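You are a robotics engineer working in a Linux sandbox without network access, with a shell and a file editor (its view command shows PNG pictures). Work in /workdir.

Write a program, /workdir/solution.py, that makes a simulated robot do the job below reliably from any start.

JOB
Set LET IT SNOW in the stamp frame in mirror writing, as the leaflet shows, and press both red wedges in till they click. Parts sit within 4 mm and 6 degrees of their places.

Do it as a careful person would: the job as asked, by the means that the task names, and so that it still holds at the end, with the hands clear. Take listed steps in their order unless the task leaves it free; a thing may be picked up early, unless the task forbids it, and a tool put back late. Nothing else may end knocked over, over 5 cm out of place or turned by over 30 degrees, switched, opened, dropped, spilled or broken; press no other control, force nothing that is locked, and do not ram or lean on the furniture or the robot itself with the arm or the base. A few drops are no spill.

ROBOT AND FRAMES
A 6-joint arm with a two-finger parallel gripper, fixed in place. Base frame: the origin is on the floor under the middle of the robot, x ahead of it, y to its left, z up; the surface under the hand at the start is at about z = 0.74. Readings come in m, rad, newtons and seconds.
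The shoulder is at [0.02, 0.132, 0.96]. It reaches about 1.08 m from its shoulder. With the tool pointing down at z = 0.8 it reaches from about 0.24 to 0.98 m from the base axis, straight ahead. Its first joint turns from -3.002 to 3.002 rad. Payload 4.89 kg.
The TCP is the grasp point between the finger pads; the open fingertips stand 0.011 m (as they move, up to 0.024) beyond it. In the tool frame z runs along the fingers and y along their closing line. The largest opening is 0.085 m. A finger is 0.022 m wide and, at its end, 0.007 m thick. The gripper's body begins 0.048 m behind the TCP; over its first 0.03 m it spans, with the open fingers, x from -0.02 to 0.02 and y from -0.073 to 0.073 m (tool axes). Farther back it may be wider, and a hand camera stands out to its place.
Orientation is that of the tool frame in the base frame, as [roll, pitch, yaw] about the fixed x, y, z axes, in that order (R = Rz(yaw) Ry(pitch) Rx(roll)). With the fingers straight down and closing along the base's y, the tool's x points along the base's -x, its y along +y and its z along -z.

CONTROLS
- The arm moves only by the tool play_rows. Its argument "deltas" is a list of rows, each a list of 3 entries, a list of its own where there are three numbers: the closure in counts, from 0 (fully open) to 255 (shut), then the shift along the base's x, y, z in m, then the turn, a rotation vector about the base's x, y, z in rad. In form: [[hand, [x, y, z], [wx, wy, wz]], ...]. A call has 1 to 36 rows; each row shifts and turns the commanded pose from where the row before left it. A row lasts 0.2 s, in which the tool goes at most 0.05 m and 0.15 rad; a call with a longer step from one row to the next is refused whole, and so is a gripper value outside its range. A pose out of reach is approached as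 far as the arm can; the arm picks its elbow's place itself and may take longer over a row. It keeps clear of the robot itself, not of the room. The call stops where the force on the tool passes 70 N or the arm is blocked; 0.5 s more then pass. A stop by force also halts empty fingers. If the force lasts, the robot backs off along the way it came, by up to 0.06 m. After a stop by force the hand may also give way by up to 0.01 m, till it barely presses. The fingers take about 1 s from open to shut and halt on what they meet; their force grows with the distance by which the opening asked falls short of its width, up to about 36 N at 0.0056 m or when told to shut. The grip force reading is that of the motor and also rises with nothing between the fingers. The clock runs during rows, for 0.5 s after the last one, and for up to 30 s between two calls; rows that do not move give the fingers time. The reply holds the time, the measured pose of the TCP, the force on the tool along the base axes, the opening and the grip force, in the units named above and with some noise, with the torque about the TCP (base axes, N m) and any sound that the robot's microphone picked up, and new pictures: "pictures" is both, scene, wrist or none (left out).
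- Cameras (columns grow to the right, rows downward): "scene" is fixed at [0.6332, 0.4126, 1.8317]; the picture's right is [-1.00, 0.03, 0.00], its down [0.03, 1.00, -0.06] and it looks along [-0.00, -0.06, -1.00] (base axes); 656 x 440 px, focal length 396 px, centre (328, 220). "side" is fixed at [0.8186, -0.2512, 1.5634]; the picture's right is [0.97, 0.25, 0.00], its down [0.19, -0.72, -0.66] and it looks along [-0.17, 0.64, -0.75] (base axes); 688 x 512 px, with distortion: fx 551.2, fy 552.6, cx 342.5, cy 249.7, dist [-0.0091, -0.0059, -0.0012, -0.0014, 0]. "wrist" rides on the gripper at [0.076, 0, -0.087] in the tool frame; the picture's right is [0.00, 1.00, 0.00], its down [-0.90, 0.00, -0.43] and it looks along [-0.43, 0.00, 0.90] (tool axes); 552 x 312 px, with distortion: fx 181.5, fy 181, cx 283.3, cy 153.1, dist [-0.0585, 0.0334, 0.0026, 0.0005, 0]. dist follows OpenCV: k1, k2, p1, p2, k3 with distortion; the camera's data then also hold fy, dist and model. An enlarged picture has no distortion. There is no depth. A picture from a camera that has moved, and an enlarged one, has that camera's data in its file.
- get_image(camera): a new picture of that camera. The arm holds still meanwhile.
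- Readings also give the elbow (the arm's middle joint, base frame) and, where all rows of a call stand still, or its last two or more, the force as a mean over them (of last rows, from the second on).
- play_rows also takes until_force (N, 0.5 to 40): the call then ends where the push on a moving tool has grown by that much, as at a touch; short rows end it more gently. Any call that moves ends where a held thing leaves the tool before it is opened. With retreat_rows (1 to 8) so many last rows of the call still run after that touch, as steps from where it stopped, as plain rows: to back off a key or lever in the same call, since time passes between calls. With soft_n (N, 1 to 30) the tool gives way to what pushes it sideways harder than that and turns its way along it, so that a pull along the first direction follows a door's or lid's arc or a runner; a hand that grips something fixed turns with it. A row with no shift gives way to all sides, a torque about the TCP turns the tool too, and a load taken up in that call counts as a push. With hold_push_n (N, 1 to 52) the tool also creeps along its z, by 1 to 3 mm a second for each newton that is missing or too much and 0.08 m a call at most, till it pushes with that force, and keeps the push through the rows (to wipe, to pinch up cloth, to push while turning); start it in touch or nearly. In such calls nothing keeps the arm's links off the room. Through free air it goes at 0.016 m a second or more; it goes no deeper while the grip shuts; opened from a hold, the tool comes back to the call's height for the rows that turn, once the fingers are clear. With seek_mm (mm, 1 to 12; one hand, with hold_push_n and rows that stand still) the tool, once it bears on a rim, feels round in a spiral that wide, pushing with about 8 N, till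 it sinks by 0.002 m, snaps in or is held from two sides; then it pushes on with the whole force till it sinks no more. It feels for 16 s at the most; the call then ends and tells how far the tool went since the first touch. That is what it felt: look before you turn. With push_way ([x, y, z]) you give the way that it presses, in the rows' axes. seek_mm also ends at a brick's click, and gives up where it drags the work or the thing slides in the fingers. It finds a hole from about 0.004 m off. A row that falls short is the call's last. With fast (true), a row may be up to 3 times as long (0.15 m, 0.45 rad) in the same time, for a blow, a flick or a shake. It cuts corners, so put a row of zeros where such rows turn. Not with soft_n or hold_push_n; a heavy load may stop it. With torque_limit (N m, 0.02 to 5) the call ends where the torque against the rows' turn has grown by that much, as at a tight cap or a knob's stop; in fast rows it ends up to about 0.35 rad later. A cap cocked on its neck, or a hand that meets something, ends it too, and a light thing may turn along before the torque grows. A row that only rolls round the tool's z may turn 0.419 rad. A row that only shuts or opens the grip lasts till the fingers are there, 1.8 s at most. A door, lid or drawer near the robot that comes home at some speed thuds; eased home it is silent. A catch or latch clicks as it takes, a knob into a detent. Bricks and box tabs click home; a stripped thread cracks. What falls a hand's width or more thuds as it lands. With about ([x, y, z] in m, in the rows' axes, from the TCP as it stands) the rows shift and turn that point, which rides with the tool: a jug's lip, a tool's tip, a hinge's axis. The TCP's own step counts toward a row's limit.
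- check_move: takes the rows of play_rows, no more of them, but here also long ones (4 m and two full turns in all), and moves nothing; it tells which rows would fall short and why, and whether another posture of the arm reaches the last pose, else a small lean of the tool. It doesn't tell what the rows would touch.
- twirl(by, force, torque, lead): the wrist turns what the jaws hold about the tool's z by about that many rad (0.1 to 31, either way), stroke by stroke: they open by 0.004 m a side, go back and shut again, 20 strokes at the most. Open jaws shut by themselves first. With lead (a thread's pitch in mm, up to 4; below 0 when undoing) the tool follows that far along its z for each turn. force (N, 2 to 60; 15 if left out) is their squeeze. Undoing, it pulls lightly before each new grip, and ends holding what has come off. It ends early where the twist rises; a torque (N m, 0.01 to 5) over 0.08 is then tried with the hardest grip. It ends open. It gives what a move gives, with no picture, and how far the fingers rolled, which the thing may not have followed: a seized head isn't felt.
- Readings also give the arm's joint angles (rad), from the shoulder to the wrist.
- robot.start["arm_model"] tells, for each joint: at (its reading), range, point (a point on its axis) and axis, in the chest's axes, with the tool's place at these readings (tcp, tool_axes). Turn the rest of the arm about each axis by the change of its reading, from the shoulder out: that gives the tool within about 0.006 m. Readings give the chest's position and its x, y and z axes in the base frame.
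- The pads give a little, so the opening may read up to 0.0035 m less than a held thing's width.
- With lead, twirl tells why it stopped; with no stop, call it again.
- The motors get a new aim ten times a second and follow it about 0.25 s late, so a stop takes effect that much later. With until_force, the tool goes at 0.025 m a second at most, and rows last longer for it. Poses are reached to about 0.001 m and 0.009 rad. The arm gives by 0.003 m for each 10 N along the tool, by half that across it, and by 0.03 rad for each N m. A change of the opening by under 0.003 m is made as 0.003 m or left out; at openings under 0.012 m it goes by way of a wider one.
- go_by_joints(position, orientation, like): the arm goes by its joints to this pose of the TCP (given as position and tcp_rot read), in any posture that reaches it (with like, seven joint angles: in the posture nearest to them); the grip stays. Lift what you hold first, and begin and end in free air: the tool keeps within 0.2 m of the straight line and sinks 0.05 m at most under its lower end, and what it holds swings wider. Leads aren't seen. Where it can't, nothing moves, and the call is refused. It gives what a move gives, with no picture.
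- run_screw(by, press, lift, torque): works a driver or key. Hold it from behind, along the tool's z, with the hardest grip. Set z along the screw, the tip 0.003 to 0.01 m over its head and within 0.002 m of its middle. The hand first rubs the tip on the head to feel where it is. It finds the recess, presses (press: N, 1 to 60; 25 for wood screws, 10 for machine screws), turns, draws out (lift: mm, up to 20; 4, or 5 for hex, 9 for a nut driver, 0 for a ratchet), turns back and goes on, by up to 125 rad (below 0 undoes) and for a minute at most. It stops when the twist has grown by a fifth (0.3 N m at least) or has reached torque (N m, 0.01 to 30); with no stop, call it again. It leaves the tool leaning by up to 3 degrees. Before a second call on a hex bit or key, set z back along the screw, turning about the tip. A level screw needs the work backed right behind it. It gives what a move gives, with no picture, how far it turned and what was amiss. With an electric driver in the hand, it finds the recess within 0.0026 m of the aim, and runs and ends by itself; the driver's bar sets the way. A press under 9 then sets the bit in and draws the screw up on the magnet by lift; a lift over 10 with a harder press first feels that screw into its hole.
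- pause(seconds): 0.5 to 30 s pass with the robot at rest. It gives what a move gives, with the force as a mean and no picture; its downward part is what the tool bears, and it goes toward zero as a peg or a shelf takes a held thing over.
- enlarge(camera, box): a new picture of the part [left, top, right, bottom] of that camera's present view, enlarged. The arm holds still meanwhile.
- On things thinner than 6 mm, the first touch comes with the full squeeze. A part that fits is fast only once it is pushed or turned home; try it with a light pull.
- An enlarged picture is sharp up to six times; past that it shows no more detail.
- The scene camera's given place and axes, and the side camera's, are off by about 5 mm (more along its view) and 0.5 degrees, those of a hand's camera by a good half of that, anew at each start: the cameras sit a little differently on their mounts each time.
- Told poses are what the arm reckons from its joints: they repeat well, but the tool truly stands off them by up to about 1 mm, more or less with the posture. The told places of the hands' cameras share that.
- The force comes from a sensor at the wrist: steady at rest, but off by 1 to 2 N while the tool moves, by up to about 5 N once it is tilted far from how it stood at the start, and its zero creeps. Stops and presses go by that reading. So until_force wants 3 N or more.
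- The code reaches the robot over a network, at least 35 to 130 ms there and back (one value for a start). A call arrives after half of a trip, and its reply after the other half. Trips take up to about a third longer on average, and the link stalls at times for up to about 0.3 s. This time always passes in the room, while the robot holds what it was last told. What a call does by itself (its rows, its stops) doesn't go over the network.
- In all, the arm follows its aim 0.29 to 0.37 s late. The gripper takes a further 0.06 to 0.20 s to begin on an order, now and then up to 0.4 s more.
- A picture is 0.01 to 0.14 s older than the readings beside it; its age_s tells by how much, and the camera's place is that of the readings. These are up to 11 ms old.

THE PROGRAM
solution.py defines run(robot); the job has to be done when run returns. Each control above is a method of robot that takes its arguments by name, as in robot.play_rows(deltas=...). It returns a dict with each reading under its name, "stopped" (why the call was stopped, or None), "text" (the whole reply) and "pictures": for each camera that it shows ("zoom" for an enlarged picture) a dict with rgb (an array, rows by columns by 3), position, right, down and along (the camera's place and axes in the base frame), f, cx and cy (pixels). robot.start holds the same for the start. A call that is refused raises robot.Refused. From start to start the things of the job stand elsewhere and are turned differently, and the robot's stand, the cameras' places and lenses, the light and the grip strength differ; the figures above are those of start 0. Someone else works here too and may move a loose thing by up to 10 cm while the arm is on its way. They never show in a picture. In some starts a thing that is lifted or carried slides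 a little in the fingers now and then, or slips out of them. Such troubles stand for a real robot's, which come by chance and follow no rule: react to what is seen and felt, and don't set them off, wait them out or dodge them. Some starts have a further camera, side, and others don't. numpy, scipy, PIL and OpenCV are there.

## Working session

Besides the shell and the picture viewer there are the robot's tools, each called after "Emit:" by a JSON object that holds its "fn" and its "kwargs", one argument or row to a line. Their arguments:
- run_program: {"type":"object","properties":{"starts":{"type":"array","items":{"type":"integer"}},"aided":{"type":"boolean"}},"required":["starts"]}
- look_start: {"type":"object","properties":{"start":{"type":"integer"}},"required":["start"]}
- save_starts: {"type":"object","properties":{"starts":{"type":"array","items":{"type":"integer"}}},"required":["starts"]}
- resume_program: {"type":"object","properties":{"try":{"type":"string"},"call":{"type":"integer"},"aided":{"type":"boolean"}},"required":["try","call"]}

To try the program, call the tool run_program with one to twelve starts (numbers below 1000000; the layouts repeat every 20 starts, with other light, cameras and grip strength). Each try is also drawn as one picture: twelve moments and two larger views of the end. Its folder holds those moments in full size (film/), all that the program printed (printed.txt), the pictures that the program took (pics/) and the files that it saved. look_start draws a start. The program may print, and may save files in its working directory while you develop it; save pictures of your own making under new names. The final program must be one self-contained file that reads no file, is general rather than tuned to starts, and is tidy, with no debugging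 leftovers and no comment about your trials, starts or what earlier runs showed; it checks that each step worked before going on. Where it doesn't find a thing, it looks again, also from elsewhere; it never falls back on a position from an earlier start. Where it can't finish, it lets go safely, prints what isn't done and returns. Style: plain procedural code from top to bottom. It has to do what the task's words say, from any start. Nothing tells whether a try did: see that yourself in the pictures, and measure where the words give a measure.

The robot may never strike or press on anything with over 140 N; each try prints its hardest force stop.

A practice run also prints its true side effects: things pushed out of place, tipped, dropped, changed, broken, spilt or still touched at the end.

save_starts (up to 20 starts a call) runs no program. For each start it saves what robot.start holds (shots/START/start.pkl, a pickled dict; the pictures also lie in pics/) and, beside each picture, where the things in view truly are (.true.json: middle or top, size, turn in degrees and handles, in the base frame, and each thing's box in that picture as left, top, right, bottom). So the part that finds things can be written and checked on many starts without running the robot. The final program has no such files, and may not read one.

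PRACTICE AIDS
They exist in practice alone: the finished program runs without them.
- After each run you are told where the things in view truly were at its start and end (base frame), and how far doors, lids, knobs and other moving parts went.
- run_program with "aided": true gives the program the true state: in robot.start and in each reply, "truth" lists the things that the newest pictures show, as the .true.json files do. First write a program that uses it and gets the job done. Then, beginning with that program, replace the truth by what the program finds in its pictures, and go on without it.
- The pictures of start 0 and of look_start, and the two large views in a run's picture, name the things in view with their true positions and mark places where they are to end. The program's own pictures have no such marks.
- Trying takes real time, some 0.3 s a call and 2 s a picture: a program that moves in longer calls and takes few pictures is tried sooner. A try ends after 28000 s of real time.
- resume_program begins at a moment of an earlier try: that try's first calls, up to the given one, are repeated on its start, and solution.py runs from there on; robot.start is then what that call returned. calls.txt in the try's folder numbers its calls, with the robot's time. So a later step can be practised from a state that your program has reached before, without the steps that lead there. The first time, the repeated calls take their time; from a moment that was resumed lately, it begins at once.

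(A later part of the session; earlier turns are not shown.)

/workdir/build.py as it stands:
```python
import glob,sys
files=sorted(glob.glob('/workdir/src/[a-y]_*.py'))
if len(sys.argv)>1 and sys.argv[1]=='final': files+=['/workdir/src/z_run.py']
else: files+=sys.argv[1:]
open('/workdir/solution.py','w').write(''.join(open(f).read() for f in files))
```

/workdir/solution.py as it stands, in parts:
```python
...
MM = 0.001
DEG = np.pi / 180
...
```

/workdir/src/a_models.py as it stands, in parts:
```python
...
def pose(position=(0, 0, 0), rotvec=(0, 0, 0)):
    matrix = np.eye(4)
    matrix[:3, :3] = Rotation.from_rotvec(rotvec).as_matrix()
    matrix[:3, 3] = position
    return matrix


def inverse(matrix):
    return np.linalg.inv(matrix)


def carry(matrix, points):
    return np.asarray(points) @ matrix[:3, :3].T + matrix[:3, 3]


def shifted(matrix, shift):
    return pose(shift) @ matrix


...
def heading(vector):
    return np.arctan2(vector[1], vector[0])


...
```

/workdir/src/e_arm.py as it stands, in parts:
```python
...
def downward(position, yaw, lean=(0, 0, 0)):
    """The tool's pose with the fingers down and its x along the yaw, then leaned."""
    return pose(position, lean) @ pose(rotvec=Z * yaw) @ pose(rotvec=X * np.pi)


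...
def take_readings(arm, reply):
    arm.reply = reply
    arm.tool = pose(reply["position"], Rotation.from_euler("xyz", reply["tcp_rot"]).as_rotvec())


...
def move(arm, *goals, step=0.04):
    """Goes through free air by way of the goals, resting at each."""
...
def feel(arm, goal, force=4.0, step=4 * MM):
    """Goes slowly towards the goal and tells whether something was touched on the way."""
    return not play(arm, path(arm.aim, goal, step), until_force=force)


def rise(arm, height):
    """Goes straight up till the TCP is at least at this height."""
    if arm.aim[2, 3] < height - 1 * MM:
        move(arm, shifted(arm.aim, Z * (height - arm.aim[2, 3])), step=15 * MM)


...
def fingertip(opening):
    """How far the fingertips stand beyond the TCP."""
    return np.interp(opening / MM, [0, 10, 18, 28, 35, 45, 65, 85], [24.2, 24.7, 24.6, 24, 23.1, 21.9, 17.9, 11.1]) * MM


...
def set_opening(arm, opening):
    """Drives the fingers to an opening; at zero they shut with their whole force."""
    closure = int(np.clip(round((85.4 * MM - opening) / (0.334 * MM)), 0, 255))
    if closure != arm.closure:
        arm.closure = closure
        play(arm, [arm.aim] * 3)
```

```bash
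cd /workdir && cat src/b_fit.py src/c_find.py
```

```text
# ---------------------------------------------------------------- pictures

def make_view(picture, camera_pose, table_colour=1.0):
    """A picture without distortion, with its camera's pose and with colours relative to the table's."""
    rgb = (cv2.GaussianBlur(picture["rgb"].astype(np.float32), (0, 0), 0.7) + 10) / table_colour
    return SimpleNamespace(rgb=rgb, pose=camera_pose, f=picture["f"],
                           centre=np.array([picture["cx"], picture["cy"]]), size=np.array(rgb.shape[1::-1]))


def told_pose(picture):
    matrix = pose(picture["position"])
    axes = np.column_stack([picture["right"], picture["down"], picture["along"]])
    matrix[:3, :3] = Rotation.from_matrix(axes).as_matrix()
    return matrix


def project(view, points):
    local = (np.asarray(points) - view.pose[:3, 3]) @ view.pose[:3, :3]
    return view.centre + view.f * local[..., :2] / np.maximum(local[..., 2:], 0.01)


def onto_plane(view, pixels, height):
    flat = (np.asarray(pixels, float) - view.centre) / view.f
    rays = np.concatenate([flat, np.ones_like(flat[..., :1])], -1) @ view.pose[:3, :3].T
    return view.pose[:3, 3] + rays * (height - view.pose[2, 3]) / np.minimum(rays[..., 2:], -0.2)


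def in_picture(view, pixels, border=0):
    return ((pixels >= border) & (pixels < view.size - border)).all(-1)


def sample(image, pixels):
    """The image's values at a two-dimensional grid of pixels."""
    return cv2.remap(image, (pixels - 0.5).astype(np.float32), None, cv2.INTER_LINEAR, borderMode=cv2.BORDER_REPLICATE)


def rectified(view, plane, half, cell):
    """What the view shows of a plane round its origin; rows follow the plane's y and columns its x."""
    x, y = ((np.arange(count) - (count - 1) / 2) * cell for count in np.rint(2 * np.asarray(half) / cell).astype(int))
    return sample(view.rgb, project(view, carry(plane, np.dstack([*np.meshgrid(x, y), np.zeros((len(y), len(x)))]))))


def pixel_size(view, point):
    return max((point - view.pose[:3, 3]) @ view.pose[:3, 2], 0.01) / view.f


def hidden(view, points, things, margin):
    """Which points the things hide from the camera, when grown by the margin."""
    result = np.zeros(len(points), bool)
    for one in things:
        local = carry(inverse(one.pose), np.vstack([view.pose[:3, 3], points]))
        for body in one.shape.solids:
            room = body.offsets + margin - local[1:] @ body.normals.T
            rate = (local[0] - local[1:]) @ body.normals.T
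            rate[np.abs(rate) < 1e-9] = 1e-9
            enter = np.where(rate < 0, room / rate, 0).max(1)
            leave = np.where(rate > 0, room / rate, 1).min(1)
            result |= np.maximum(enter, 0) < np.minimum(leave, 1)
    return result


# ---------------------------------------------------------------- fitting a shape to the edges in a picture

CONTRASTS = np.float32([[1 / 3, 1 / 3, 1 / 3], [1.5, -1.5, 0], [0, 1.5, -1.5]]).T
STEP = 0.5


def edge_profiles(view, shape, where, reach, blockers):
    """For each visible edge point: its pixel, the way across the edge, and the contrast along that way."""
    points = carry(where, shape.points)
    sight = unit(view.pose[:3, 3] - points) @ where[:3, :3]
    first, second = (sight * shape.first).sum(1) > 0.03, (sight * shape.second).sum(1) > 0.03
    pixels = project(view, points)
    spans = project(view, points + shape.spans @ where[:3, :3].T) - pixels
    keep = (first | second) & in_picture(view, pixels, 3) & (np.linalg.norm(spans, axis=1) > 0.4)
    keep &= ~hidden(view, points, [thing(shape, where)], -0.4 * MM) & ~hidden(view, points, blockers, 0.5 * MM)
    if keep.sum() < 8:
        return None
    pixels, spans = pixels[keep], spans[keep]
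    across = unit(spans[:, ::-1] * [1, -1])
    half = int((reach / pixel_size(view, where[:3, 3]) + 2) / STEP)
    offsets = np.arange(-half - 1, half + 2) * STEP
    line = pixels[:, None] + across[:, None] * offsets[:, None]
    rgb = np.mean([sample(view.rgb, line + spans[:, None] * along) for along in np.linspace(-1, 1, 5)], 0)
    around = cv2.GaussianBlur(rgb, (0, 1), 6 / STEP, borderType=cv2.BORDER_REPLICATE)[:, 1:-1]
    slope = np.linalg.norm((rgb[:, 2:] - rgb[:, :-2]) / around @ CONTRASTS, axis=2) / (2 * STEP)
    return SimpleNamespace(view=view, points=shape.points[keep], pixels=pixels, across=across, half=half,
                           slope=slope, rim=(first != second)[keep])


def edge_offsets(edges, spread):
    """The offset in pixels of the likeliest edge at each point, and how clear it is (0 to 1)."""
    slope = edges.slope
    peaks = (slope[:, 1:-1] >= slope[:, :-2]) & (slope[:, 1:-1] > slope[:, 2:])
    offsets = np.arange(1 - edges.half, edges.half) * STEP
    clear = slope[:, 1:-1] ** 2 / (slope[:, 1:-1] ** 2 + 0.02 ** 2)
    best = (peaks * clear * slope[:, 1:-1] ** 0.3 * np.exp(-0.5 * (offsets / spread) ** 2)).argmax(1)
    rows = np.arange(len(slope))
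    before, at, after = slope[rows, best], slope[rows, best + 1], slope[rows, best + 2]
    fine = np.clip(0.5 * (before - after) / np.minimum(before - 2 * at + after, -1e-9), -0.5, 0.5)
    return offsets[best] + fine * STEP, (clear * peaks)[rows, best]


def displaced(where, twist):
    return shifted(turned(where, twist[3:]), twist[:3])


def edge_rates(edges, where, freedoms):
    """How many pixels each edge point moves across its edge for each freedom."""
    moved = [project(edges.view, carry(displaced(where, 0.01 * twist), edges.points)) for twist in freedoms]
    return np.stack([((pixels - edges.pixels) * edges.across).sum(1) * 100 for pixels in moved], 1)


def shift_freedom(vector):
    return np.r_[vector, 0, 0, 0]


def turn_freedom(rotvec):
    return np.r_[0, 0, 0, rotvec]


def search(view, shape, where, freedoms, counts, blockers=()):
    """The best pose on a grid that reaches as far as each freedom's length to both sides."""
    freedoms = np.array(freedoms)
    radius = np.linalg.norm(shape.points, axis=1).max()
    reach = np.linalg.norm(np.linalg.norm(freedoms * [1, 1, 1, radius, radius, radius], axis=1))
    edges = edge_profiles(view, shape, where, 1.3 * reach, blockers)
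    if edges is None:
        return where
    rates = edge_rates(edges, where, freedoms) / STEP
    blur = max(1.0, 0.7 * max(np.abs(rates[:, k]).mean() / (counts[k] // 2) for k in range(len(counts))))
    contrast = (edges.slope / (edges.slope + 0.05)).astype(np.float32)
    contrast = cv2.GaussianBlur(contrast, (0, 1), blur) - cv2.GaussianBlur(contrast, (0, 1), 4 * blur + 6)
    grid = np.array(list(product(*[np.linspace(-1, 1, count) for count in counts])), np.float32)
    index = np.clip(np.rint(grid @ rates.T.astype(np.float32)).astype(int) + edges.half, 0, 2 * edges.half)
    scores = contrast[np.arange(len(rates)), index].sum(1)
    return displaced(where, grid[scores.argmax()] @ freedoms)


def refine(views, shape, where, freedoms, blockers=()):
    """The pose drawn onto the nearest edges, and the share of the shape's rim that lies on one."""
    freedoms = np.array(freedoms)
    for tolerance in np.array([1.0, 0.7, 0.45, 0.3, 0.25]) * MM:
        rates, misses, weights, rim = [], [], [], []
        for view in views:
            edges = edge_profiles(view, shape, where, 3 * tolerance, blockers)
            if edges is not None:
                size = pixel_size(view, where[:3, 3])
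                spread = max(tolerance / size, 1.0)
                offsets, clear = edge_offsets(edges, spread)
                rates.append(edge_rates(edges, where, freedoms) / spread)
                misses.append(offsets / spread)
                weights.append(clear / (1 + (offsets / spread) ** 4))
                rim.append(edges.rim | ~edges.rim.any())
        if not rates:
            return where, 0.0
        rates, misses, weights, rim = (np.concatenate(part) for part in (rates, misses, weights, rim))
        normal = rates.T @ (rates * weights[:, None]) + 0.5 * np.eye(len(freedoms))
        where = displaced(where, np.linalg.solve(normal, rates.T @ (weights * misses)) @ freedoms)
    return where, float(weights[rim].mean())


def resting(slide, spin, rise=0.0):
    """The freedoms of a thing that lies on something."""
    freedoms = [shift_freedom(X * slide), shift_freedom(Y * slide), turn_freedom(Z * spin)]
    return freedoms + [shift_freedom(Z * rise)] if rise else freedoms


# ---------------------------------------------------------------- finding things in a picture

TINTS = np.float32([[1, -1, 0], [0, 1, -1], [1 / 3, 1 / 3, 1 / 3]]).T
CELL = 2 * MM
SIGN_CELL = 0.5 * MM
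HALF_TURN = pose(rotvec=Z * np.pi)

UPRIGHT = np.eye(4)
ON_FRONT, ON_FLANK, ON_HEAD = pose(rotvec=X * np.pi / 2), pose(rotvec=Y * np.pi / 2), pose(rotvec=X * np.pi)

# For each family of parts: its shape, its colour, and the ways in which it usually lies and in which it may fall.
FAMILIES = {
    "stamp": (STAMP, WOOD, [UPRIGHT], [ON_FLANK, ON_FRONT, ON_HEAD]),
    "blank": (BLANK, GREY, [UPRIGHT], [ON_FRONT]),
    "bar": (BAR, BROWN, [UPRIGHT], [ON_FRONT]),
    "wedge": (WEDGE, RED, [ON_FRONT, UPRIGHT], [ON_FLANK, ON_HEAD]),
}


def likeness(rgb, colour):
    """How well each pixel has the colour, from 0 to 1."""
    miss = (((np.log(rgb) @ TINTS - np.float32(colour[0])) / np.float32(colour[1])) ** 2).sum(-1)
    return 1 / (1 + (miss / 5) ** 2)


def colour_share(view, plane, half, colour):
    return float(likeness(rectified(view, plane, half, min(half) / 4), colour).mean())


def rectangles(view, middle, radius, half, colour, least):
    """The poses of level rectangles of this size and colour round the middle, the clearest first."""
    reach = radius + np.hypot(*half[:2]) + 3 * CELL
    rgb = cv2.resize(rectified(view, pose(middle), (reach, reach), CELL / 2), None, fx=0.5, fy=0.5, interpolation=cv2.INTER_AREA)
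    layers = np.dstack([cv2.GaussianBlur(np.log(rgb) @ CONTRASTS, (0, 0), 0.7), likeness(rgb, colour)])
    centre, size = (len(rgb) - 1) / 2, rgb.shape[:2]
    cells = np.rint(np.asarray(half[:2]) / CELL).astype(int)
    best, yaws = np.zeros(size, np.float32), np.zeros(size)
    for yaw in range(0, 180, 6 if half[0] < 30 * MM else 3):
        warp = cv2.getRotationMatrix2D((centre, centre), yaw, 1)
        first, second, third, match = cv2.split(cv2.warpAffine(layers, warp, size))
        score = 0
        for axis, kernel in enumerate([(1, 2 * cells[1] - 1), (2 * cells[0] - 1, 1)]):
            slope = np.sqrt(sum(cv2.Sobel(layer, -1, 1 - axis, axis, ksize=1) ** 2 for layer in (first, second, third)))
            edge, inside = cv2.blur(slope / (slope + 0.06), kernel), cv2.blur(match, kernel)
            for side in (1, -1):
                score += np.sqrt(np.abs(np.roll(edge, side * cells[axis], 1 - axis) ** 2
                                        * np.roll(inside, side * (cells[axis] - 1), 1 - axis)))
        score = cv2.warpAffine(score / 4, warp, size, flags=cv2.WARP_INVERSE_MAP | cv2.INTER_LINEAR)
        yaws[score > best] = yaw * DEG
        best = np.maximum(best, score)
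    rows, columns = np.nonzero((best > least) & (best == cv2.dilate(best, np.ones((7, 7)))))
    found = sorted(zip(best[rows, columns], (columns - centre) * CELL, (rows - centre) * CELL, yaws[rows, columns]), reverse=True)
    return [pose(middle + [x, y, 0], Z * yaw) for _, x, y, yaw in found if np.hypot(x, y) < radius]


def sign_picture(width, lines):
    canvas = np.zeros((224, 176), np.uint8)
    for line in lines:
        cv2.polylines(canvas, [np.int32(np.array(line) * 8 + (88, 112))], False, 255, int(width * 8))
    return cv2.GaussianBlur(cv2.resize(canvas, (44, 56), interpolation=cv2.INTER_AREA).astype(np.float32), (0, 0), 1)


SIGN_PICTURES = {name: sign_picture(*sign) for name, sign in SIGNS.items()}


def read_sign(view, where):
    """How well the sign on a stamp can be read, its name, and the stamp's pose with the sign upright."""
    face = where @ pose(Z * (STAMP.half[2] + 0.7 * RELIEF))
    if unit(view.pose[:3, 3] - face[:3, 3]) @ face[:3, 2] < 0.25:
        return 0.0, "stamp", where
    readings = []
    for turn in (UPRIGHT, HALF_TURN):
        ink = np.clip(np.log(rectified(view, face @ turn, (12 * MM, 15 * MM), SIGN_CELL)) @ np.float32([1, -2, 1]), 0.1, 0.7)
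        readings += [(float(cv2.matchTemplate(ink, picture, cv2.TM_CCOEFF_NORMED).max()), name, where @ turn)
                     for name, picture in SIGN_PICTURES.items() if ink.max() > 0.3]
    return max(readings, key=lambda reading: reading[0], default=(0.0, "stamp", where))


def spill(view, part, colours):
    """The share of the part's surroundings, just outside its rim, that has one of the colours."""
    ring = carry(part.pose, part.shape.points + np.sign(part.shape.points) * 3 * MM)
    ring = ring[~hidden(view, 2 * ring - view.pose[:3, 3], [part], 1.5 * MM)]
    rgb = sample(view.rgb, project(view, ring)[None])
    return float(np.max([likeness(rgb, colour) for colour in colours], 0).mean())


def fit_part(view, family, top, stance, blockers):
    """The part that lies in this stance with its top face about here, and how sure that is."""
    shape, colour = FAMILIES[family][:2]
    half = extent(shape, stance)
    where = search(view, shape, top @ pose(-Z * half[2]) @ stance, resting(4 * MM, 5 * DEG, 3 * MM), (9, 9, 7, 3), blockers)
    where, score = refine([view], shape, where, resting(2 * MM, 2 * DEG, 2 * MM), blockers)
    part = SimpleNamespace(name=family, family=family, shape=shape, pose=where)
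    if family == "stamp" and stance is UPRIGHT:
        share, part.name, part.pose = read_sign(view, where)
    else:
        share = colour_share(view, where @ inverse(stance) @ pose(Z * half[2]), half[:2] - 2 * MM, colour)
    alone = 1 - spill(view, part, [TIMBER] if family == "blank" else [TIMBER, colour])
    seen = in_picture(view, project(view, carry(where, shape.points))).mean()
    part.score = float(score * min(1, share / 0.8) * min(1, alone / 0.9) * seen)
    part.dbg = (score, share, alone)
    return part


def find_parts(view, middle, radius, families, leaflet, blockers=(), fallen=False):
    """The loose parts of these families within the radius, the surest first."""
    parts = []
    for family in families:
        shape, colour, usual, others = FAMILIES[family]
        for stance in usual + others * fallen:
            half = extent(shape, stance)
            tops = rectangles(view, np.r_[middle[:2], TABLE + TRAY_FLOOR / 2 + 2 * half[2]], radius, half, colour, 0.3)
            tops = [top for top in tops if not hidden(view, np.r_[top[:2, 3], TABLE][None], leaflet, 8 * MM)[0]]
            turns = (UPRIGHT, HALF_TURN) if family == "wedge" and abs(stance[2, 2]) < 0.5 else (UPRIGHT,)
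            parts += [fit_part(view, family, top @ turn, stance, blockers) for top in tops[:30] for turn in turns]
    kept = []
    for part in sorted(parts, key=lambda part: -part.score):
        if part.score > 0.5 and not any(covers(other, part.pose[:3, 3], 5 * MM) for other in kept):
            kept.append(part)
    return kept


def covers(part, point, margin):
    return bool((np.abs(carry(inverse(part.pose), point)) < part.shape.half + margin).all())


def find_frame(view, middle, radius):
    """The frame's pose, or None."""
    for top in rectangles(view, np.r_[middle[:2], TABLE + FLOOR + WALL], radius, (85 * MM, 69 * MM), BLACK, 0.15)[:5]:
        for turn in (UPRIGHT, HALF_TURN):
            where = search(view, FRAME, top @ pose(-Z * WALL) @ turn, resting(15 * MM, 3 * DEG), (21, 21, 7))
            where, score = refine([view], FRAME, where, resting(2 * MM, 2 * DEG) + [shift_freedom(view.pose[:3, 2] * 0.02)])
            marks = [colour_share(view, where @ pose([x, -63 * MM, WALL]), (9 * MM, 2 * MM), RED) for x in (-POCKET_X, POCKET_X)]
            if score > 0.45 and max(marks) > 0.4:
                return where
    return None


def find_leaflet(view, middle):
    """The space that the leaflet takes up, as a list of one thing, or of none."""
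    paper = likeness(cv2.blur(rectified(view, pose(middle), (WORK_RADIUS, WORK_RADIUS), CELL), (3, 3)), PAPER) > 0.5
    paper = cv2.morphologyEx(np.uint8(paper), cv2.MORPH_OPEN, np.ones((3, 3)))
    paper = cv2.morphologyEx(paper, cv2.MORPH_CLOSE, np.ones((7, 7)))
    outlines = cv2.findContours(paper, cv2.RETR_EXTERNAL, cv2.CHAIN_APPROX_SIMPLE)[0]
    hull = max((cv2.convexHull(points) for points in outlines), key=cv2.contourArea, default=None)
    if hull is None or cv2.contourArea(hull) * CELL ** 2 < 0.025:
        return []
    corners = (hull[:, 0] - (len(paper) - 1) / 2) * CELL + middle[:2]
    outward = heading(middle - FIRST_AXIS)
    feet = []
    for yaw in outward + np.arange(-135, -45) * DEG:
        along, back = (corners @ pose(rotvec=Z * yaw)[:2, :2]).T
        front = along[back < back.min() + 10 * MM]
        feet.append((np.ptp(front), pose(Z * TABLE, Z * yaw) @ pose([(front.min() + front.max()) / 2, back.min(), 0])))
    width = max(width for width, _ in feet)
    widest = [foot for span, foot in feet if span > width - 10 * MM]
    half = 215 + abs(width / 2 / MM - 210)
    sheet = solids_model([box((-half, half), (0, 100), (0, 310))], 15 * MM)
    return [thing(sheet, widest[len(widest) // 2] @ pose(rotvec=-X * 30 * DEG))]
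```

```bash
cd /workdir && cat src/e_arm.py src/f_look.py x1.py t4.py
```

```text
# ---------------------------------------------------------------- moving the arm

FIRST_AXIS = np.array([0.06, 0.0, 0.96])
WRIST_OFFSET, WRIST_LINK, HAND_LENGTH, ARM_LENGTH = 0.133, 0.1, 0.242, 0.8
WRIST_LIMIT = 2.95
BODY_RADIUS = 0.4


class Setback(Exception):
    """A step did not go as it should."""


def downward(position, yaw, lean=(0, 0, 0)):
    """The tool's pose with the fingers down and its x along the yaw, then leaned."""
    return pose(position, lean) @ pose(rotvec=Z * yaw) @ pose(rotvec=X * np.pi)


def lean_of(tool):
    return unit(np.cross(-Z, tool[:3, 2])) * np.arccos(np.clip(-tool[2, 2], -1, 1))


def radius_of(position):
    return np.linalg.norm((position - FIRST_AXIS)[:2])


def neutral_yaw(position):
    """The tool's yaw at which the last joint stands in the middle of its range."""
    return heading(position - FIRST_AXIS) - np.arcsin(WRIST_OFFSET / radius_of(position)) + np.pi


def wrist_angle(tool):
    return wrap(neutral_yaw(tool[:3, 3]) - heading(turned(tool, -lean_of(tool))[:3, 0]))


def reachable(tool):
    wrist = carry(tool, -Z * HAND_LENGTH)
    stretch = np.hypot(np.sqrt(max(radius_of(wrist) ** 2 - WRIST_OFFSET ** 2, 0)) - WRIST_LINK, wrist[2] - FIRST_AXIS[2])
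    limit = WRIST_LIMIT - np.linalg.norm(lean_of(tool))
    return 0.18 < stretch < ARM_LENGTH and abs(wrist_angle(tool)) < limit


def between(start, goal, count):
    """Poses along the straight line, wide of the robot's body and with the last joint in its range."""
    first, last = (np.r_[tool[:3, 3], wrist_angle(tool), lean_of(tool)] for tool in (start, goal))
    nearest = min(BODY_RADIUS, radius_of(first[:3]), radius_of(last[:3]))
    poses = []
    for state in np.linspace(first, last, count + 1):
        position = state[:3] + level(heading(state[:3] - FIRST_AXIS)) * max(nearest - radius_of(state[:3]), 0)
        poses.append(downward(position, neutral_yaw(position) - state[3], state[4:]))
    return poses


def path(start, goal, step):
    """The poses after the start, no more than the step and one row's turn apart."""
    coarse = between(start, goal, 12)
    rows = max(max(np.linalg.norm((b - a)[:3, 3]) / step, np.linalg.norm(rotvec_between(a, b)) / 0.135)
               for a, b in zip(coarse, coarse[1:]))
    return between(start, goal, int(12 * rows) + 1)[1:]


def take_readings(arm, reply):
    arm.reply = reply
    arm.tool = pose(reply["position"], Rotation.from_euler("xyz", reply["tcp_rot"]).as_rotvec())


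def play(arm, poses, **options):
    """Runs through the poses and tells whether the arm got to the last one."""
    for first in range(0, len(poses), 36):
        chunk = poses[first:first + 36]
        rows = [[arm.closure, (goal - start)[:3, 3].tolist(), rotvec_between(start, goal).tolist()]
                for start, goal in zip([arm.aim] + chunk, chunk)]
        take_readings(arm, arm.robot.play_rows(deltas=rows, **options))
        arm.aim = chunk[-1]
        if arm.reply["stopped"] or np.linalg.norm((arm.aim - arm.tool)[:3, 3]) > 4 * MM:
            arm.aim = arm.tool
            return False
    return True


def move(arm, *goals, step=0.04):
    """Goes through free air by way of the goals, resting at each."""
    poses = []
    for start, goal in zip((arm.aim,) + goals, goals):
        poses += path(start, goal, step) + [goal]
    if not play(arm, poses):
        raise Setback(f"the arm did not get where it was sent ({arm.reply['stopped']})")


def feel(arm, goal, force=4.0, step=4 * MM):
    """Goes slowly towards the goal and tells whether something was touched on the way."""
    return not play(arm, path(arm.aim, goal, step), until_force=force)


def rise(arm, height):
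    """Goes straight up till the TCP is at least at this height."""
    if arm.aim[2, 3] < height - 1 * MM:
        move(arm, shifted(arm.aim, Z * (height - arm.aim[2, 3])), step=15 * MM)


# ---------------------------------------------------------------- the hand

WIDE_OPEN = 85 * MM
CAMERA_BODY = solids_model([box((62, 102), (-16, 16), (-120, -78))], 8 * MM)


def fingertip(opening):
    """How far the fingertips stand beyond the TCP."""
    return np.interp(opening / MM, [0, 10, 18, 28, 35, 45, 65, 85], [24.2, 24.7, 24.6, 24, 23.1, 21.9, 17.9, 11.1]) * MM


@cache
def gripper_shape(opening_mm):
    tip, inner = fingertip(opening_mm * MM) / MM, opening_mm / 2
    solids = [box((-38, 38), (-40, 40), (-170, -70)), box((-20, 20), (-inner - 35, inner + 35), (-78, -48))]
    for side in (1, -1):
        solids += [box((-11, 11), (side * inner, side * (inner + thickness)), span) for thickness, span in
                   [(7, (tip - 6, tip)), (13.5, (tip - 38, tip - 6)), (30, (-48, tip - 38))]]
    return solids_model(solids, 4 * MM)


def gripper(tool, opening):
    return thing(gripper_shape(round(opening / MM)), tool)


def hand(tool, opening):
    return [gripper(tool, opening), thing(CAMERA_BODY, tool)]


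def set_opening(arm, opening):
    """Drives the fingers to an opening; at zero they shut with their whole force."""
    closure = int(np.clip(round((85.4 * MM - opening) / (0.334 * MM)), 0, 255))
    if closure != arm.closure:
        arm.closure = closure
        play(arm, [arm.aim] * 3)


# ---------------------------------------------------------------- looking

def enlarged(arm, camera, corners):
    return arm.robot.enlarge(camera=camera, box=[int(round(value)) for value in corners])["pictures"]["zoom"]


def scene_view(arm, camera_pose):
    """A sharp picture of the work area, put together from enlarged parts of the scene camera's view."""
    picture = arm.robot.start["pictures"]["scene"]
    plain = make_view(picture, camera_pose)
    middle = onto_plane(plain, plain.centre, TABLE)
    zoom = int(np.ceil(pixel_size(plain, middle) / (0.75 * MM)))
    whole = {key: zoom * picture[key] for key in ("f", "cx", "cy")}
    whole["rgb"] = np.zeros((*(zoom * plain.size[::-1]), 3), np.uint8)
    tile = plain.size / zoom
    for corner in product(range(zoom), repeat=2):
        low = corner * tile
        nearest = np.clip(plain.centre, low, low + tile)
        if np.linalg.norm(onto_plane(plain, nearest, TABLE) - middle) < WORK_RADIUS:
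            part = enlarged(arm, "scene", np.r_[np.floor(low), np.ceil(low + tile)])
            scale = whole["f"] / part["f"]
            warp = np.array([[scale, 0, whole["cx"] - 0.5 - scale * (part["cx"] - 0.5)],
                             [0, scale, whole["cy"] - 0.5 - scale * (part["cy"] - 0.5)]])
            cv2.warpAffine(part["rgb"], warp, whole["rgb"].shape[1::-1], whole["rgb"], cv2.INTER_LINEAR, cv2.BORDER_TRANSPARENT)
    view = make_view(whole, camera_pose)
    view.rgb /= np.median(rectified(view, pose(middle), (0.4, 0.4), 10 * MM), (0, 1))
    return view


def wrist_view(arm, point, half):
    """An enlarged picture from the hand's camera that reaches at least so far round the point."""
    plain = make_view(arm.robot.start["pictures"]["wrist"], arm.tool @ arm.mount)
    span = plain.size * np.clip(2 * half / pixel_size(plain, point) / plain.size[1], 1 / 6, 1)
    low = np.clip(project(plain, point) - span / 2, 0, plain.size - span)
    return make_view(enlarged(arm, "wrist", np.r_[low, low + span]), plain.pose, arm.table_colour)


def in_the_way(arm):
    """What the hand and its load hide from the hand's camera."""
    held = [thing(arm.held.shape, arm.tool @ arm.held.grip)] if arm.held else []
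    return [gripper(arm.tool, arm.reply["grip_width"])] + held

import pickle,time
TABLE=0.74
WORK_RADIUS=0.55
def run(robot):
    arm=SimpleNamespace(robot=robot,closure=0)
    take_readings(arm,robot.start); arm.aim=arm.tool
    pic=robot.start["pictures"]["scene"]; v=make_view(pic,told_pose(pic)); mid=onto_plane(v,v.centre,TABLE)
    az=heading(mid-FIRST_AXIS)
    spots=[FIRST_AXIS+0.40*level(np.clip(az+a*DEG,-1.1,1.1)) for a in (-40,0,40)]
    def away(p): return min(np.linalg.norm(onto_plane(v,project(v,p+Z*h),TABLE)-mid) for h in (0,0.3))
    p=max(spots,key=away)
    move(arm,downward(p,neutral_yaw(p)))
    t=time.time(); view=scene_view(arm)
    r=robot.get_image(camera="scene")
    pickle.dump((arm.last_whole,view.pose,r.get("truth"),arm.tool),open("survey.pkl","wb"))
exec(open('dev.py').read())
import sys
NAME=lambda n:'bar' if 'bar' in n else 'wedge' if 'wedge' in n else 'blank' if 'blank' in n else 'snowflake' if 'snow' in n else n.split()[1].upper()
ims=[]
for s in map(int,sys.argv[1:]) if len(sys.argv)>1 else range(20):
    w,v,T=survey(s); mid=onto_plane(v,v.centre,TABLE)
    v=make_view(w,v.pose,np.median(rectified(v,pose(mid),(.4,.4),.01),(0,1)))
    t0=time.time(); F=find_frame(v,mid,0.3); t1=time.time(); L=find_leaflet(v,mid)
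    if F is None: print(s,'no frame'); continue
    F0=pose([*T[0]['centre'][:2],0.746],Z*T[0]['yaw']*DEG); dz=F[2,3]-0.746; v.pose=shifted(v.pose,(F0-F)[:3,3]); F=shifted(F,(F0-F)[:3,3]); off=0; L=find_leaflet(v,mid)
    P=find_parts(v,F[:3,3],0.5,FAMILIES,L); t2=time.time()
    msg=[];errs=[];used=set()
    for t in T[1:]:
        c=[(np.linalg.norm((p.pose[:3,3]-off-t['centre'])[:2]),i) for i,p in enumerate(P) if p.name==NAME(t['name'])]
        if not c or min(c)[0]>.012: msg.append('MISS '+t['name']); continue
        d,i=min(c); p=P[i]; used.add(i); errs.append((d,p.score))
        dy=wrap(heading(p.pose[:3,0])-t['yaw']*DEG)/DEG
        if p.name not in ONE_WAY_UP and not(p.name=='wedge' and t['tilt']): dy=(dy+90)%180-90
        if p.name=='wedge':
            dy=(dy+90)%180-90
            if (abs(p.pose[2,2])<.5)!=(t['tilt']>45): msg.append('STANCE')
        if abs(dy)>4: msg.append('yaw %s %.0f'%(p.name,dy))
    extra=[(p.name,round(p.score,2)) for i,p in enumerate(P) if i not in used]
    errs=np.array(errs)
    print(s,'F %.1f'%(wrap(heading(F[:3,0])-T[0]['yaw']*DEG)/DEG),'dz %.0f'%(dz*1000),'leaf',[int(1000*np.ptp(l.shape.solids[0].corners[:,0])) for l in L],[(p.name,'%.2f %.2f %.2f %.2f'%(p.score,*p.dbg)) for p in P if p.score<.72],'maxerr %.1f minscore %.2f'%(errs[:,0].max()*1000,errs[:,1].min()),msg,extra,'t %.1f %.1f'%(t1-t0,t2-t1))
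    im=draw(w['rgb'],v,[(FRAME,F,'')]+[(p.shape,p.pose,p.name) for p in P])
    for sol,pl in [(l.shape.solids,l.pose) for l in L]:
        c=project(v,carry(pl,sol[0].corners[[2,3,7,6]])); cv2.polylines(im,[np.int32(c)],True,(255,0,255),6)
    ims.append(cv2.resize(im,(492,330),interpolation=cv2.INTER_AREA))
save(ims,cols=4)
```

View /workdir/start0/pics/000_scene.png

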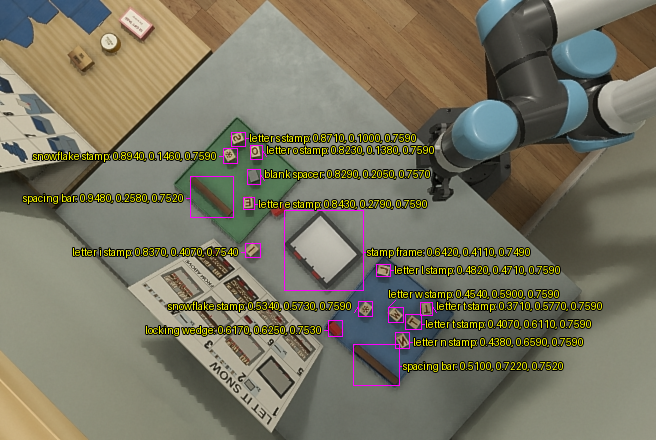

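```bash
cd /workdir && ls pics runs && ls runs/002* runs/002*/pics | head -50; cat explib.py; cat e5.py; cat v3.py; python3 -c "
import json;T=json.load(open('shots/0/pics/000_scene.true.json'));print(T.keys());print(T['things'][0]);print(T['things'][1]);print([t for t in T['things'] if 'wedge' in t['name']])"
```

```text
pics:
a.png
all_a.png
all_b.png
b.png
m0.png
m12.png
m18.png
m6.png

runs:
002_start0
003_start1
004_start1
005_start1
006_start1
007_start1
008_start1
009_start0
009_start1
009_start2
009_start3
009_start4
009_start5
009_start6
009_start7
009_start8
009_start9
010_start3
011_start4
012_start10
012_start11
012_start12
012_start13
012_start14
012_start15
012_start16
012_start3
012_start4
012_start6
012_start7
012_start9
013_start14
013_start17
013_start18
013_start19
013_start6
013_start7
runs/002_start0:
calls.txt
film
film.png
pics
printed.txt
solution.py

runs/002_start0/pics:
000_scene.json
000_scene.png
000_side.json
000_side.png
000_wrist.json
000_wrist.png
001_zoom.json
001_zoom.png
002_zoom.json
002_zoom.png
003_zoom.json
003_zoom.png
004_zoom.json
004_zoom.png
005_zoom.json
005_zoom.png
006_zoom.json
006_zoom.png
007_zoom.json
007_zoom.png
008_zoom.json
008_zoom.png
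009_zoom.json
009_zoom.png
010_zoom.json
010_zoom.png
011_zoom.json
011_zoom.png
import numpy as np, pickle
from scipy.spatial.transform import Rotation as Rot
class Arm:
    def __init__(s,robot):
        s.r=robot; s.last=robot.start; s.hand=0; s.log=[]
    def pose(s):
        return np.array(s.last["position"]), Rot.from_euler("xyz",s.last["tcp_rot"]).as_matrix()
    def rows(s,rows,**k):
        s.last=s.r.play_rows(deltas=rows,**k); return s.last
    def go(s,p,R=None,step=0.04,hand=None,still=1,**k):
        if hand is not None: s.hand=hand
        p0,R0=s.pose(); R=R0 if R is None else R
        d=np.array(p)-p0; w=Rot.from_matrix(R@R0.T).as_rotvec()
        n=max(1,int(np.ceil(max(np.linalg.norm(d)/step,np.linalg.norm(w)/0.14))))
        rows=[[s.hand,list(d/n),list(w/n)]]*n+[[s.hand,[0,0,0],[0,0,0]]]*still
        for i in range(0,len(rows),36): s.rows(rows[i:i+36],**k)
        return s.last
    def grip(s,h):
        s.hand=h; return s.rows([[h,[0,0,0],[0,0,0]]]*2)
    def zoom(s,cam,box,tag=""):
        r=s.r.enlarge(camera=cam,box=box); s.log.append((tag,{k:v for k,v in r.items()},s.pose())); return r
    def shot(s,cam,tag=""):
        r=s.r.get_image(camera=cam); s.log.append((tag,{k:v for k,v in r.items()},s.pose())); return r
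    def save(s,f="log.pkl"): pickle.dump(s.log,open(f,"wb"))
    def say(s,t=""):
        l=s.last; print(t,"t=%.1f"%l["clock"],l["position"],l["tcp_rot"],"F",l["wrist_force"],"M",l["moment"],"w",l["grip_width"],l["grip_force"],l["stopped"])
def down(yaw):
    c,s=np.cos(yaw),np.sin(yaw)
    return np.array([[c,s,0],[s,-c,0],[0,0,-1.0]])
def thing(r,name,k=0): return [t for t in r["truth"] if t["name"]==name][k]
def look_at(a,P,half,tag="",cam="wrist"):
    c=a.camdata()
    d=np.array(P)-c["position"]; z=d@c["along"]
    u=c["cx"]+c["f"]*(d@c["right"])/z; v=c["cy"]+c["f"]*(d@c["down"])/z
    h=c["f"]*half/z; w=h*552/312
    return a.zoom("wrist",[max(0,int(u-w)),max(0,int(v-h)),min(552,int(u+w)),min(312,int(v+h))],tag)
def camdata(s):
    p,R=s.pose()
    return dict(position=p+R@[0.0763,0,-0.086],right=R@[0,1,0],down=R@[-.9023,0,-.4311],along=R@[-.4311,0,.9023],f=181.5,cx=283.3,cy=153.1)
Arm.camdata=camdata
def run(robot):
    a=Arm(robot)
    Z=[0,0,0]
    def cnt(w): return int(round((0.0851-w)/0.000334))
    def side(P,half):
        c=robot.start["pictures"]["side"]; d=np.array(P)-c["position"]; z=d@c["along"]
        u=c["cx"]+c["f"]*(d@c["right"])/z; v=c["cy"]+c["f"]*(d@c["down"])/z; h=c["f"]*half/z
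        a.zoom("side",[max(0,int(u-h*1.34)),max(0,int(v-h)),min(688,int(u+h*1.34)),min(512,int(v+h))],"side")
    def ry(R,t): return R@Rot.from_rotvec([0,t,0]).as_matrix()
    for name,k,w,dyaw,tip,spot,yw in (("letter n stamp",0,0.030,0,0.0595,[0.47,-0.13],np.pi/2),("blank spacer",0,0.030,0,0.0595,[0.43,-0.13],np.pi/2),("spacing bar",0,0.018,0,0.054,[0.47,-0.18],np.pi)):
        t=thing(robot.start,name,k); c=np.array(t["centre"])-[0,0.001,0]; yaw=np.radians(t["yaw"])+dyaw
        if np.cos(yaw)>0: yaw+=np.pi
        R=down(yaw); z=0.7+tip+0.0235
        a.go([c[0],c[1],0.86],down(np.pi),hand=cnt(w+0.008)); a.go([c[0],c[1],z+0.045],R)
        a.go([c[0],c[1],z],R); a.grip(255); a.say(name)
        a.go([c[0],c[1],z+0.05],R); a.go([*spot,z+0.05],down(np.pi)); R=down(yw); a.go([*spot,z+0.05],R)
        a.go([*spot,z-0.004],R); a.grip(cnt(w+0.008)); a.go([*spot,0.86],R); a.go([*spot,0.86],down(np.pi))
    a.grip(0)
    R=down(np.pi/2); a.go([0.45,-0.13,0.86],R)
    Rt=ry(R,np.radians(-40)); print(Rt[:,0],Rt[:,2])
    a.go([0.45,-0.10,0.86],Rt); a.go([0.45,-0.10,0.80],Rt); a.say()
    look_at(a,[0.45,-0.13,0.752],0.024,"st"); side([0.45,-0.08,0.82],0.13)
    a.go([0.45,-0.10,0.86],Rt)
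    a.go([0.53,-0.22,0.86],down(-np.pi/2+2*np.pi-np.pi/2)); R=down(-np.pi/2); a.go([0.53,-0.22,0.86],R)
    Rt=ry(R,np.radians(-40)); a.go([0.53,-0.20,0.86],Rt); a.go([0.53,-0.20,0.80],Rt); a.say()
    look_at(a,[0.535,-0.18,0.748],0.018,"bar")
    a.go([0.45,-0.10,0.88],Rt); Rt=ry(R,np.radians(55)); a.go([0.45,-0.10,0.88],Rt); a.go([0.45,-0.05,0.79],Rt); a.say(); print(a.last["text"]); side([0.45,-0.0,0.82],0.2)
    a.save()
exec(open('dev.py').read())
L=[x for r in ('004','006','007') for x in pickle.load(open(f'runs/{r}_start1/log.pkl','rb')) if 'zoom' in x[1]['pictures'] and x[0]!='side']
A=[];b=[]
for t,r,p in L:
    A.append(np.c_[p[1],np.eye(3)[:,:2]]); b.append(r['pictures']['zoom']['position']-p[0])
s=np.linalg.lstsq(np.vstack(A),np.concatenate(b),rcond=None)[0]; print(s*1000,(np.vstack(A)@s-np.concatenate(b)).reshape(-1,3).std(0)*1000)
print(np.array([Rotation.from_matrix((inverse(toolT(p))@told_pose(r['pictures']['zoom']))[:3,:3]).as_rotvec() for t,r,p in L]).std(0))
L=L[:7]
mount=inverse(toolT(L[0][2]))@told_pose(L[0][1]['pictures']['zoom'])
F0=pose([0.612,-0.171,0.746],Z*-62*DEG)
obs=[];ims=[]
for t,r,p in L:
    T=toolT(p); v=make_view(r['pictures']['zoom'],T@mount); t0=time.time()
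    F=search(v,FRAME,F0,resting(8*MM,2*DEG,5*MM),(17,17,5,5))
    F,sc=refine([v],FRAME,F,resting(3*MM,2*DEG,3*MM)+[turn_freedom(X*DEG),turn_freedom(Y*DEG)])
    print(F[:3,3]*1000,Rotation.from_matrix(F[:3,:3]).as_euler('xyz',degrees=True),sc,time.time()-t0)
    e=edge_profiles(v,FRAME,F,2*MM,()); off,cl=edge_offsets(e,1.5)
    obs.append((T,v,e,off,cl)); ims.append(draw(r['pictures']['zoom']['rgb'],v,[(FRAME,F,'')],1.5))
def res(x,full=False):
    M=mount@pose(x[:3],x[3:6]); F=pose([F0[0,3]+x[6],F0[1,3]+x[7],F0[2,3]],Z*(-62*DEG+x[8])); out=[]
    for T,v,e,off,cl in obs:
        v.pose=T@M
        d=((project(v,carry(F,e.points))-e.pixels)*e.across).sum(1)-off
        if full:
            rate=[((project(v,carry(F,e.points+a*MM))-project(v,carry(F,e.points)))*e.across).sum(1) for a in (X,Y)]
            out.append((e.points,d,cl,rate))
        else: out.append(d*np.sqrt(cl))
    return out if full else np.concatenate(out)
s=least_squares(res,np.zeros(9),loss='cauchy',f_scale=0.5,x_scale=0.001)
print(s.x*1000,np.median(np.abs(s.fun))); M=mount@pose(s.x[:3],s.x[3:6]); print(M); pickle.dump(M,open('mount1.pkl','wb'))
from collections import defaultdict
D=defaultdict(list)
for P,d,cl,rate in res(s.x,True):
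    for k in range(len(P)):
        a=int(abs(rate[1][k])>abs(rate[0][k]))
        if cl[k]>.7: D[('xy'[a],round(P[k,a]*1000,1),round(P[k,2]*1000,1))].append(-d[k]/rate[a][k])
for k in sorted(D): print(k,len(D[k]),np.percentile(D[k],[25,50,75])+k[1])
save(ims[2:6],cols=2)
dict_keys(['time_s', 'things'])
{'name': 'stamp frame', 'centre': [0.642, 0.411, 0.749], 'size': [0.17, 0.138, 0.018], 'yaw': 132.0, 'tilt': 0, 'foot_top_z': [0.74, 0.758], 'box': [284, 210, 363, 290]}
{'name': 'letter l stamp', 'centre': [0.482, 0.471, 0.759], 'size': [0.024, 0.03, 0.028], 'yaw': -106.0, 'tilt': 0, 'foot_top_z': [0.745, 0.772], 'box': [376, 264, 390, 276]}
[{'name': 'locking wedge', 'centre': [0.617, 0.625, 0.753], 'size': [0.036, 0.016, 0.024], 'yaw': -51.0, 'tilt': 90, 'foot_top_z': [0.745, 0.761], 'box': [328, 320, 342, 336]}]
```

View /workdir/start0/pics/000_side.png

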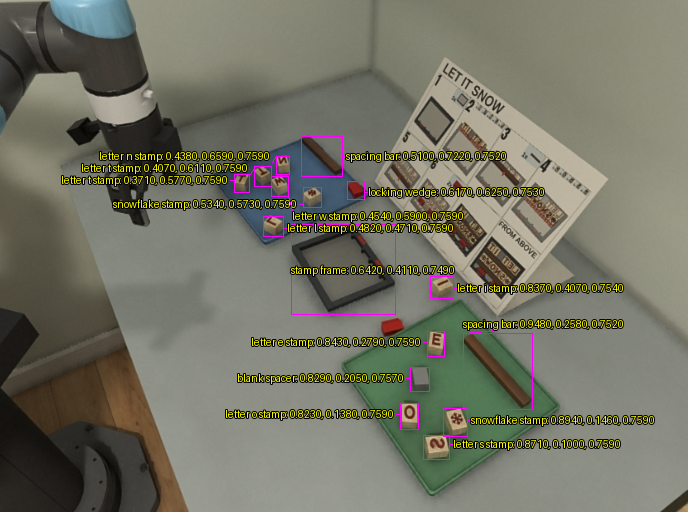

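```bash
cd /workdir && cat runs/002_start0/solution.py | head -40; cat runs/003_start1/solution.py | tail -30; ls runs/003_start1/pics; cat mont.py
```

```text
import numpy as np
def run(robot):
    r = robot.enlarge(camera="side", box=[380, 50, 610, 320])
    print(r["text"]); print({k:v for k,v in r["pictures"]["zoom"].items() if k!="rgb"}, r["pictures"]["zoom"]["rgb"].shape)
    for box in ([410,70,520,170],[470,120,590,230],[385,130,495,240],[440,200,560,320],[285,220,405,320],[340,170,400,215],[370,305,415,345]):
        r = robot.enlarge(camera="side", box=box)
        print({k:v for k,v in r["pictures"]["zoom"].items() if k!="rgb"}, r["pictures"]["zoom"]["rgb"].shape)
    for box in ([120,230,330,440],[275,200,375,300],[170,110,310,250]):
        r = robot.enlarge(camera="scene", box=box)
        print({k:v for k,v in r["pictures"]["zoom"].items() if k!="rgb"}, r["pictures"]["zoom"]["rgb"].shape)
    print(r["text"])
import numpy as np
def run(robot):
    for box in ([120,0,400,215],[135,65,215,145],[190,45,280,125],[245,25,330,100],[295,0,375,80],[170,135,250,210],[225,100,305,180],[275,85,345,155],[320,55,390,130],[270,170,390,295],[445,150,495,190],[185,310,230,345]):
        r = robot.enlarge(camera="scene", box=box)
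        print({k:v for k,v in r["pictures"]["zoom"].items() if k!="rgb"}, r["pictures"]["zoom"]["rgb"].shape)
    print(r["text"])
000_scene.json
000_scene.png
000_side.json
000_side.png
000_wrist.json
000_wrist.png
001_zoom.json
001_zoom.png
002_zoom.json
002_zoom.png
003_zoom.json
003_zoom.png
004_zoom.json
004_zoom.png
005_zoom.json
005_zoom.png
006_zoom.json
006_zoom.png
007_zoom.json
007_zoom.png
008_zoom.json
008_zoom.png
009_zoom.json
009_zoom.png
010_zoom.json
010_zoom.png
011_zoom.json
011_zoom.png
012_zoom.json
012_zoom.png
import sys
from PIL import Image
def mont(files,out,cols=3,scale=1.0):
    ims=[Image.open(f).convert('RGB') for f in files]
    if scale!=1: ims=[i.resize((int(i.width*scale),int(i.height*scale)),Image.LANCZOS) for i in ims]
    w=max(i.width for i in ims);h=max(i.height for i in ims)
    rows=(len(ims)+cols-1)//cols
    W=Image.new('RGB',(w*cols,h*rows))
    for j,im in enumerate(ims): W.paste(im,((j%cols)*w,(j//cols)*h))
    W.save(out)
if __name__=='__main__':
    mont(sys.argv[4:],sys.argv[1],int(sys.argv[2]),float(sys.argv[3]))
```

```bash
cd /workdir && python3 mont.py pics/a.png 3 0.85 runs/003_start1/pics/00{3,4,5,6,7,8}_zoom.png runs/003_start1/pics/009_zoom.png runs/003_start1/pics/010_zoom.png runs/003_start1/pics/011_zoom.png
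```

```text
(no output)
```

View /workdir/pics/a.png

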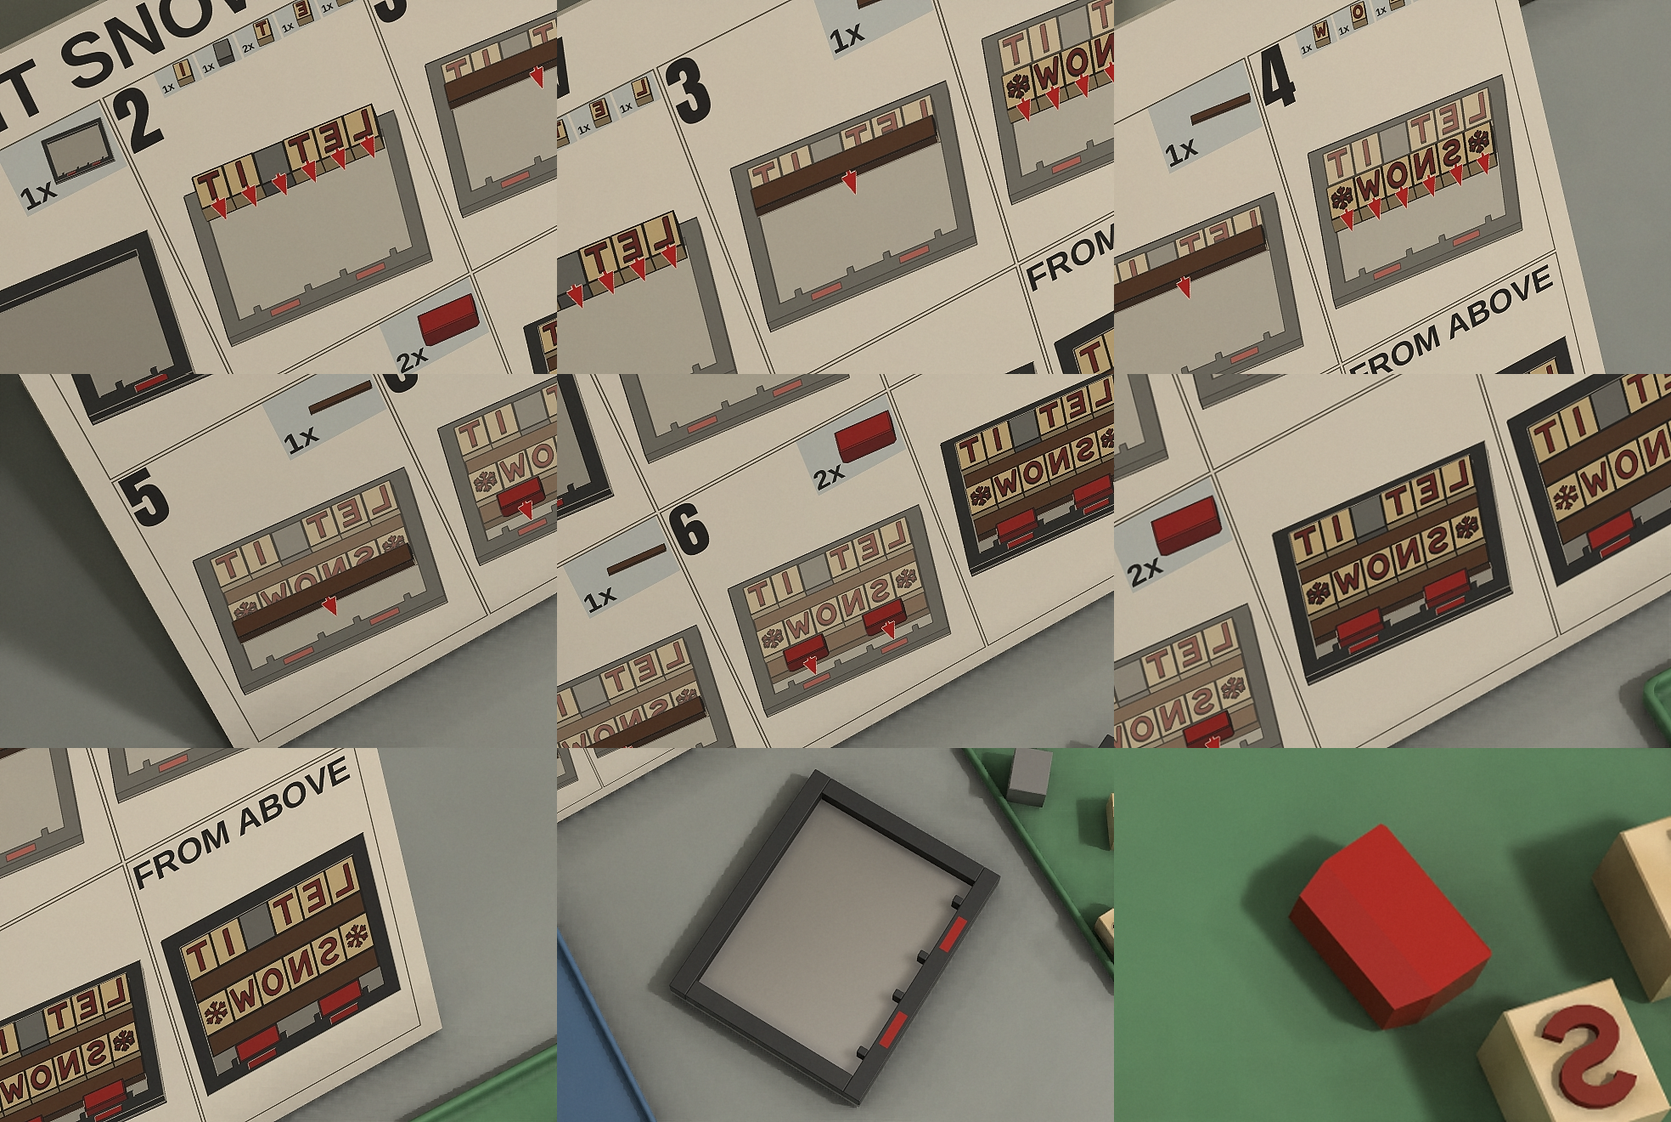

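```bash
cd /workdir && cat > x3.py <<'EOF'

def say(arm,t=""):
    l=arm.reply; print(t,"t=%.1f"%l["clock"],l["position"],"F",l["wrist_force"],"w",l["grip_width"],l["stopped"])
def run(robot):
    arm=SimpleNamespace(robot=robot,closure=0,held=None)
    take_readings(arm,robot.start); arm.aim=arm.tool
    t=[t for t in robot.start["truth"] if t["name"]=="stamp frame"][0]
    F=pose([*t["centre"][:2],0.746],Z*t["yaw"]*DEG)
    yaw=heading(F[:3,0])
    def at(p,w): return downward(carry(F,np.array(p)*MM)+Z*fingertip(w),yaw)
    for w in (0.0,0.022):
        move(arm,at((0,90,60),w)); set_opening(arm,w); say(arm,"open")
        move(arm,at((0,105,5),w)); feel(arm,at((0,105,-12),w),3,1*MM); say(arm,"table"); print(" tip",(arm.tool[2,3]-0.74)/MM); print(arm.reply["text"]) if w==0 else None
        z0=arm.tool[2,3]
        for d in (2,4,6,8,10,12,14,16.5):
            y=69+w/2/MM+19
            g=at((0,y,0),w); g[2,3]=z0+(18-d)*MM; move(arm,g)
            h=shifted(g,-F[:3,1]*0.016); feel(arm,h,3,1*MM)
            print(w,d,"thick %.1f"%(carry(inverse(F),arm.tool[:3,3])[1]/MM-69-arm.reply["grip_width"]/2/MM),arm.reply["wrist_force"],arm.reply["stopped"])
            move(arm,g)
        rise(arm,0.85)
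    print(arm.reply.keys())
EOF
python3 build.py x3.py && python3 mont.py pics/a.png 5 0.55 shots/{0..19}/pics/000_scene.png
```

```text
(no output)
```

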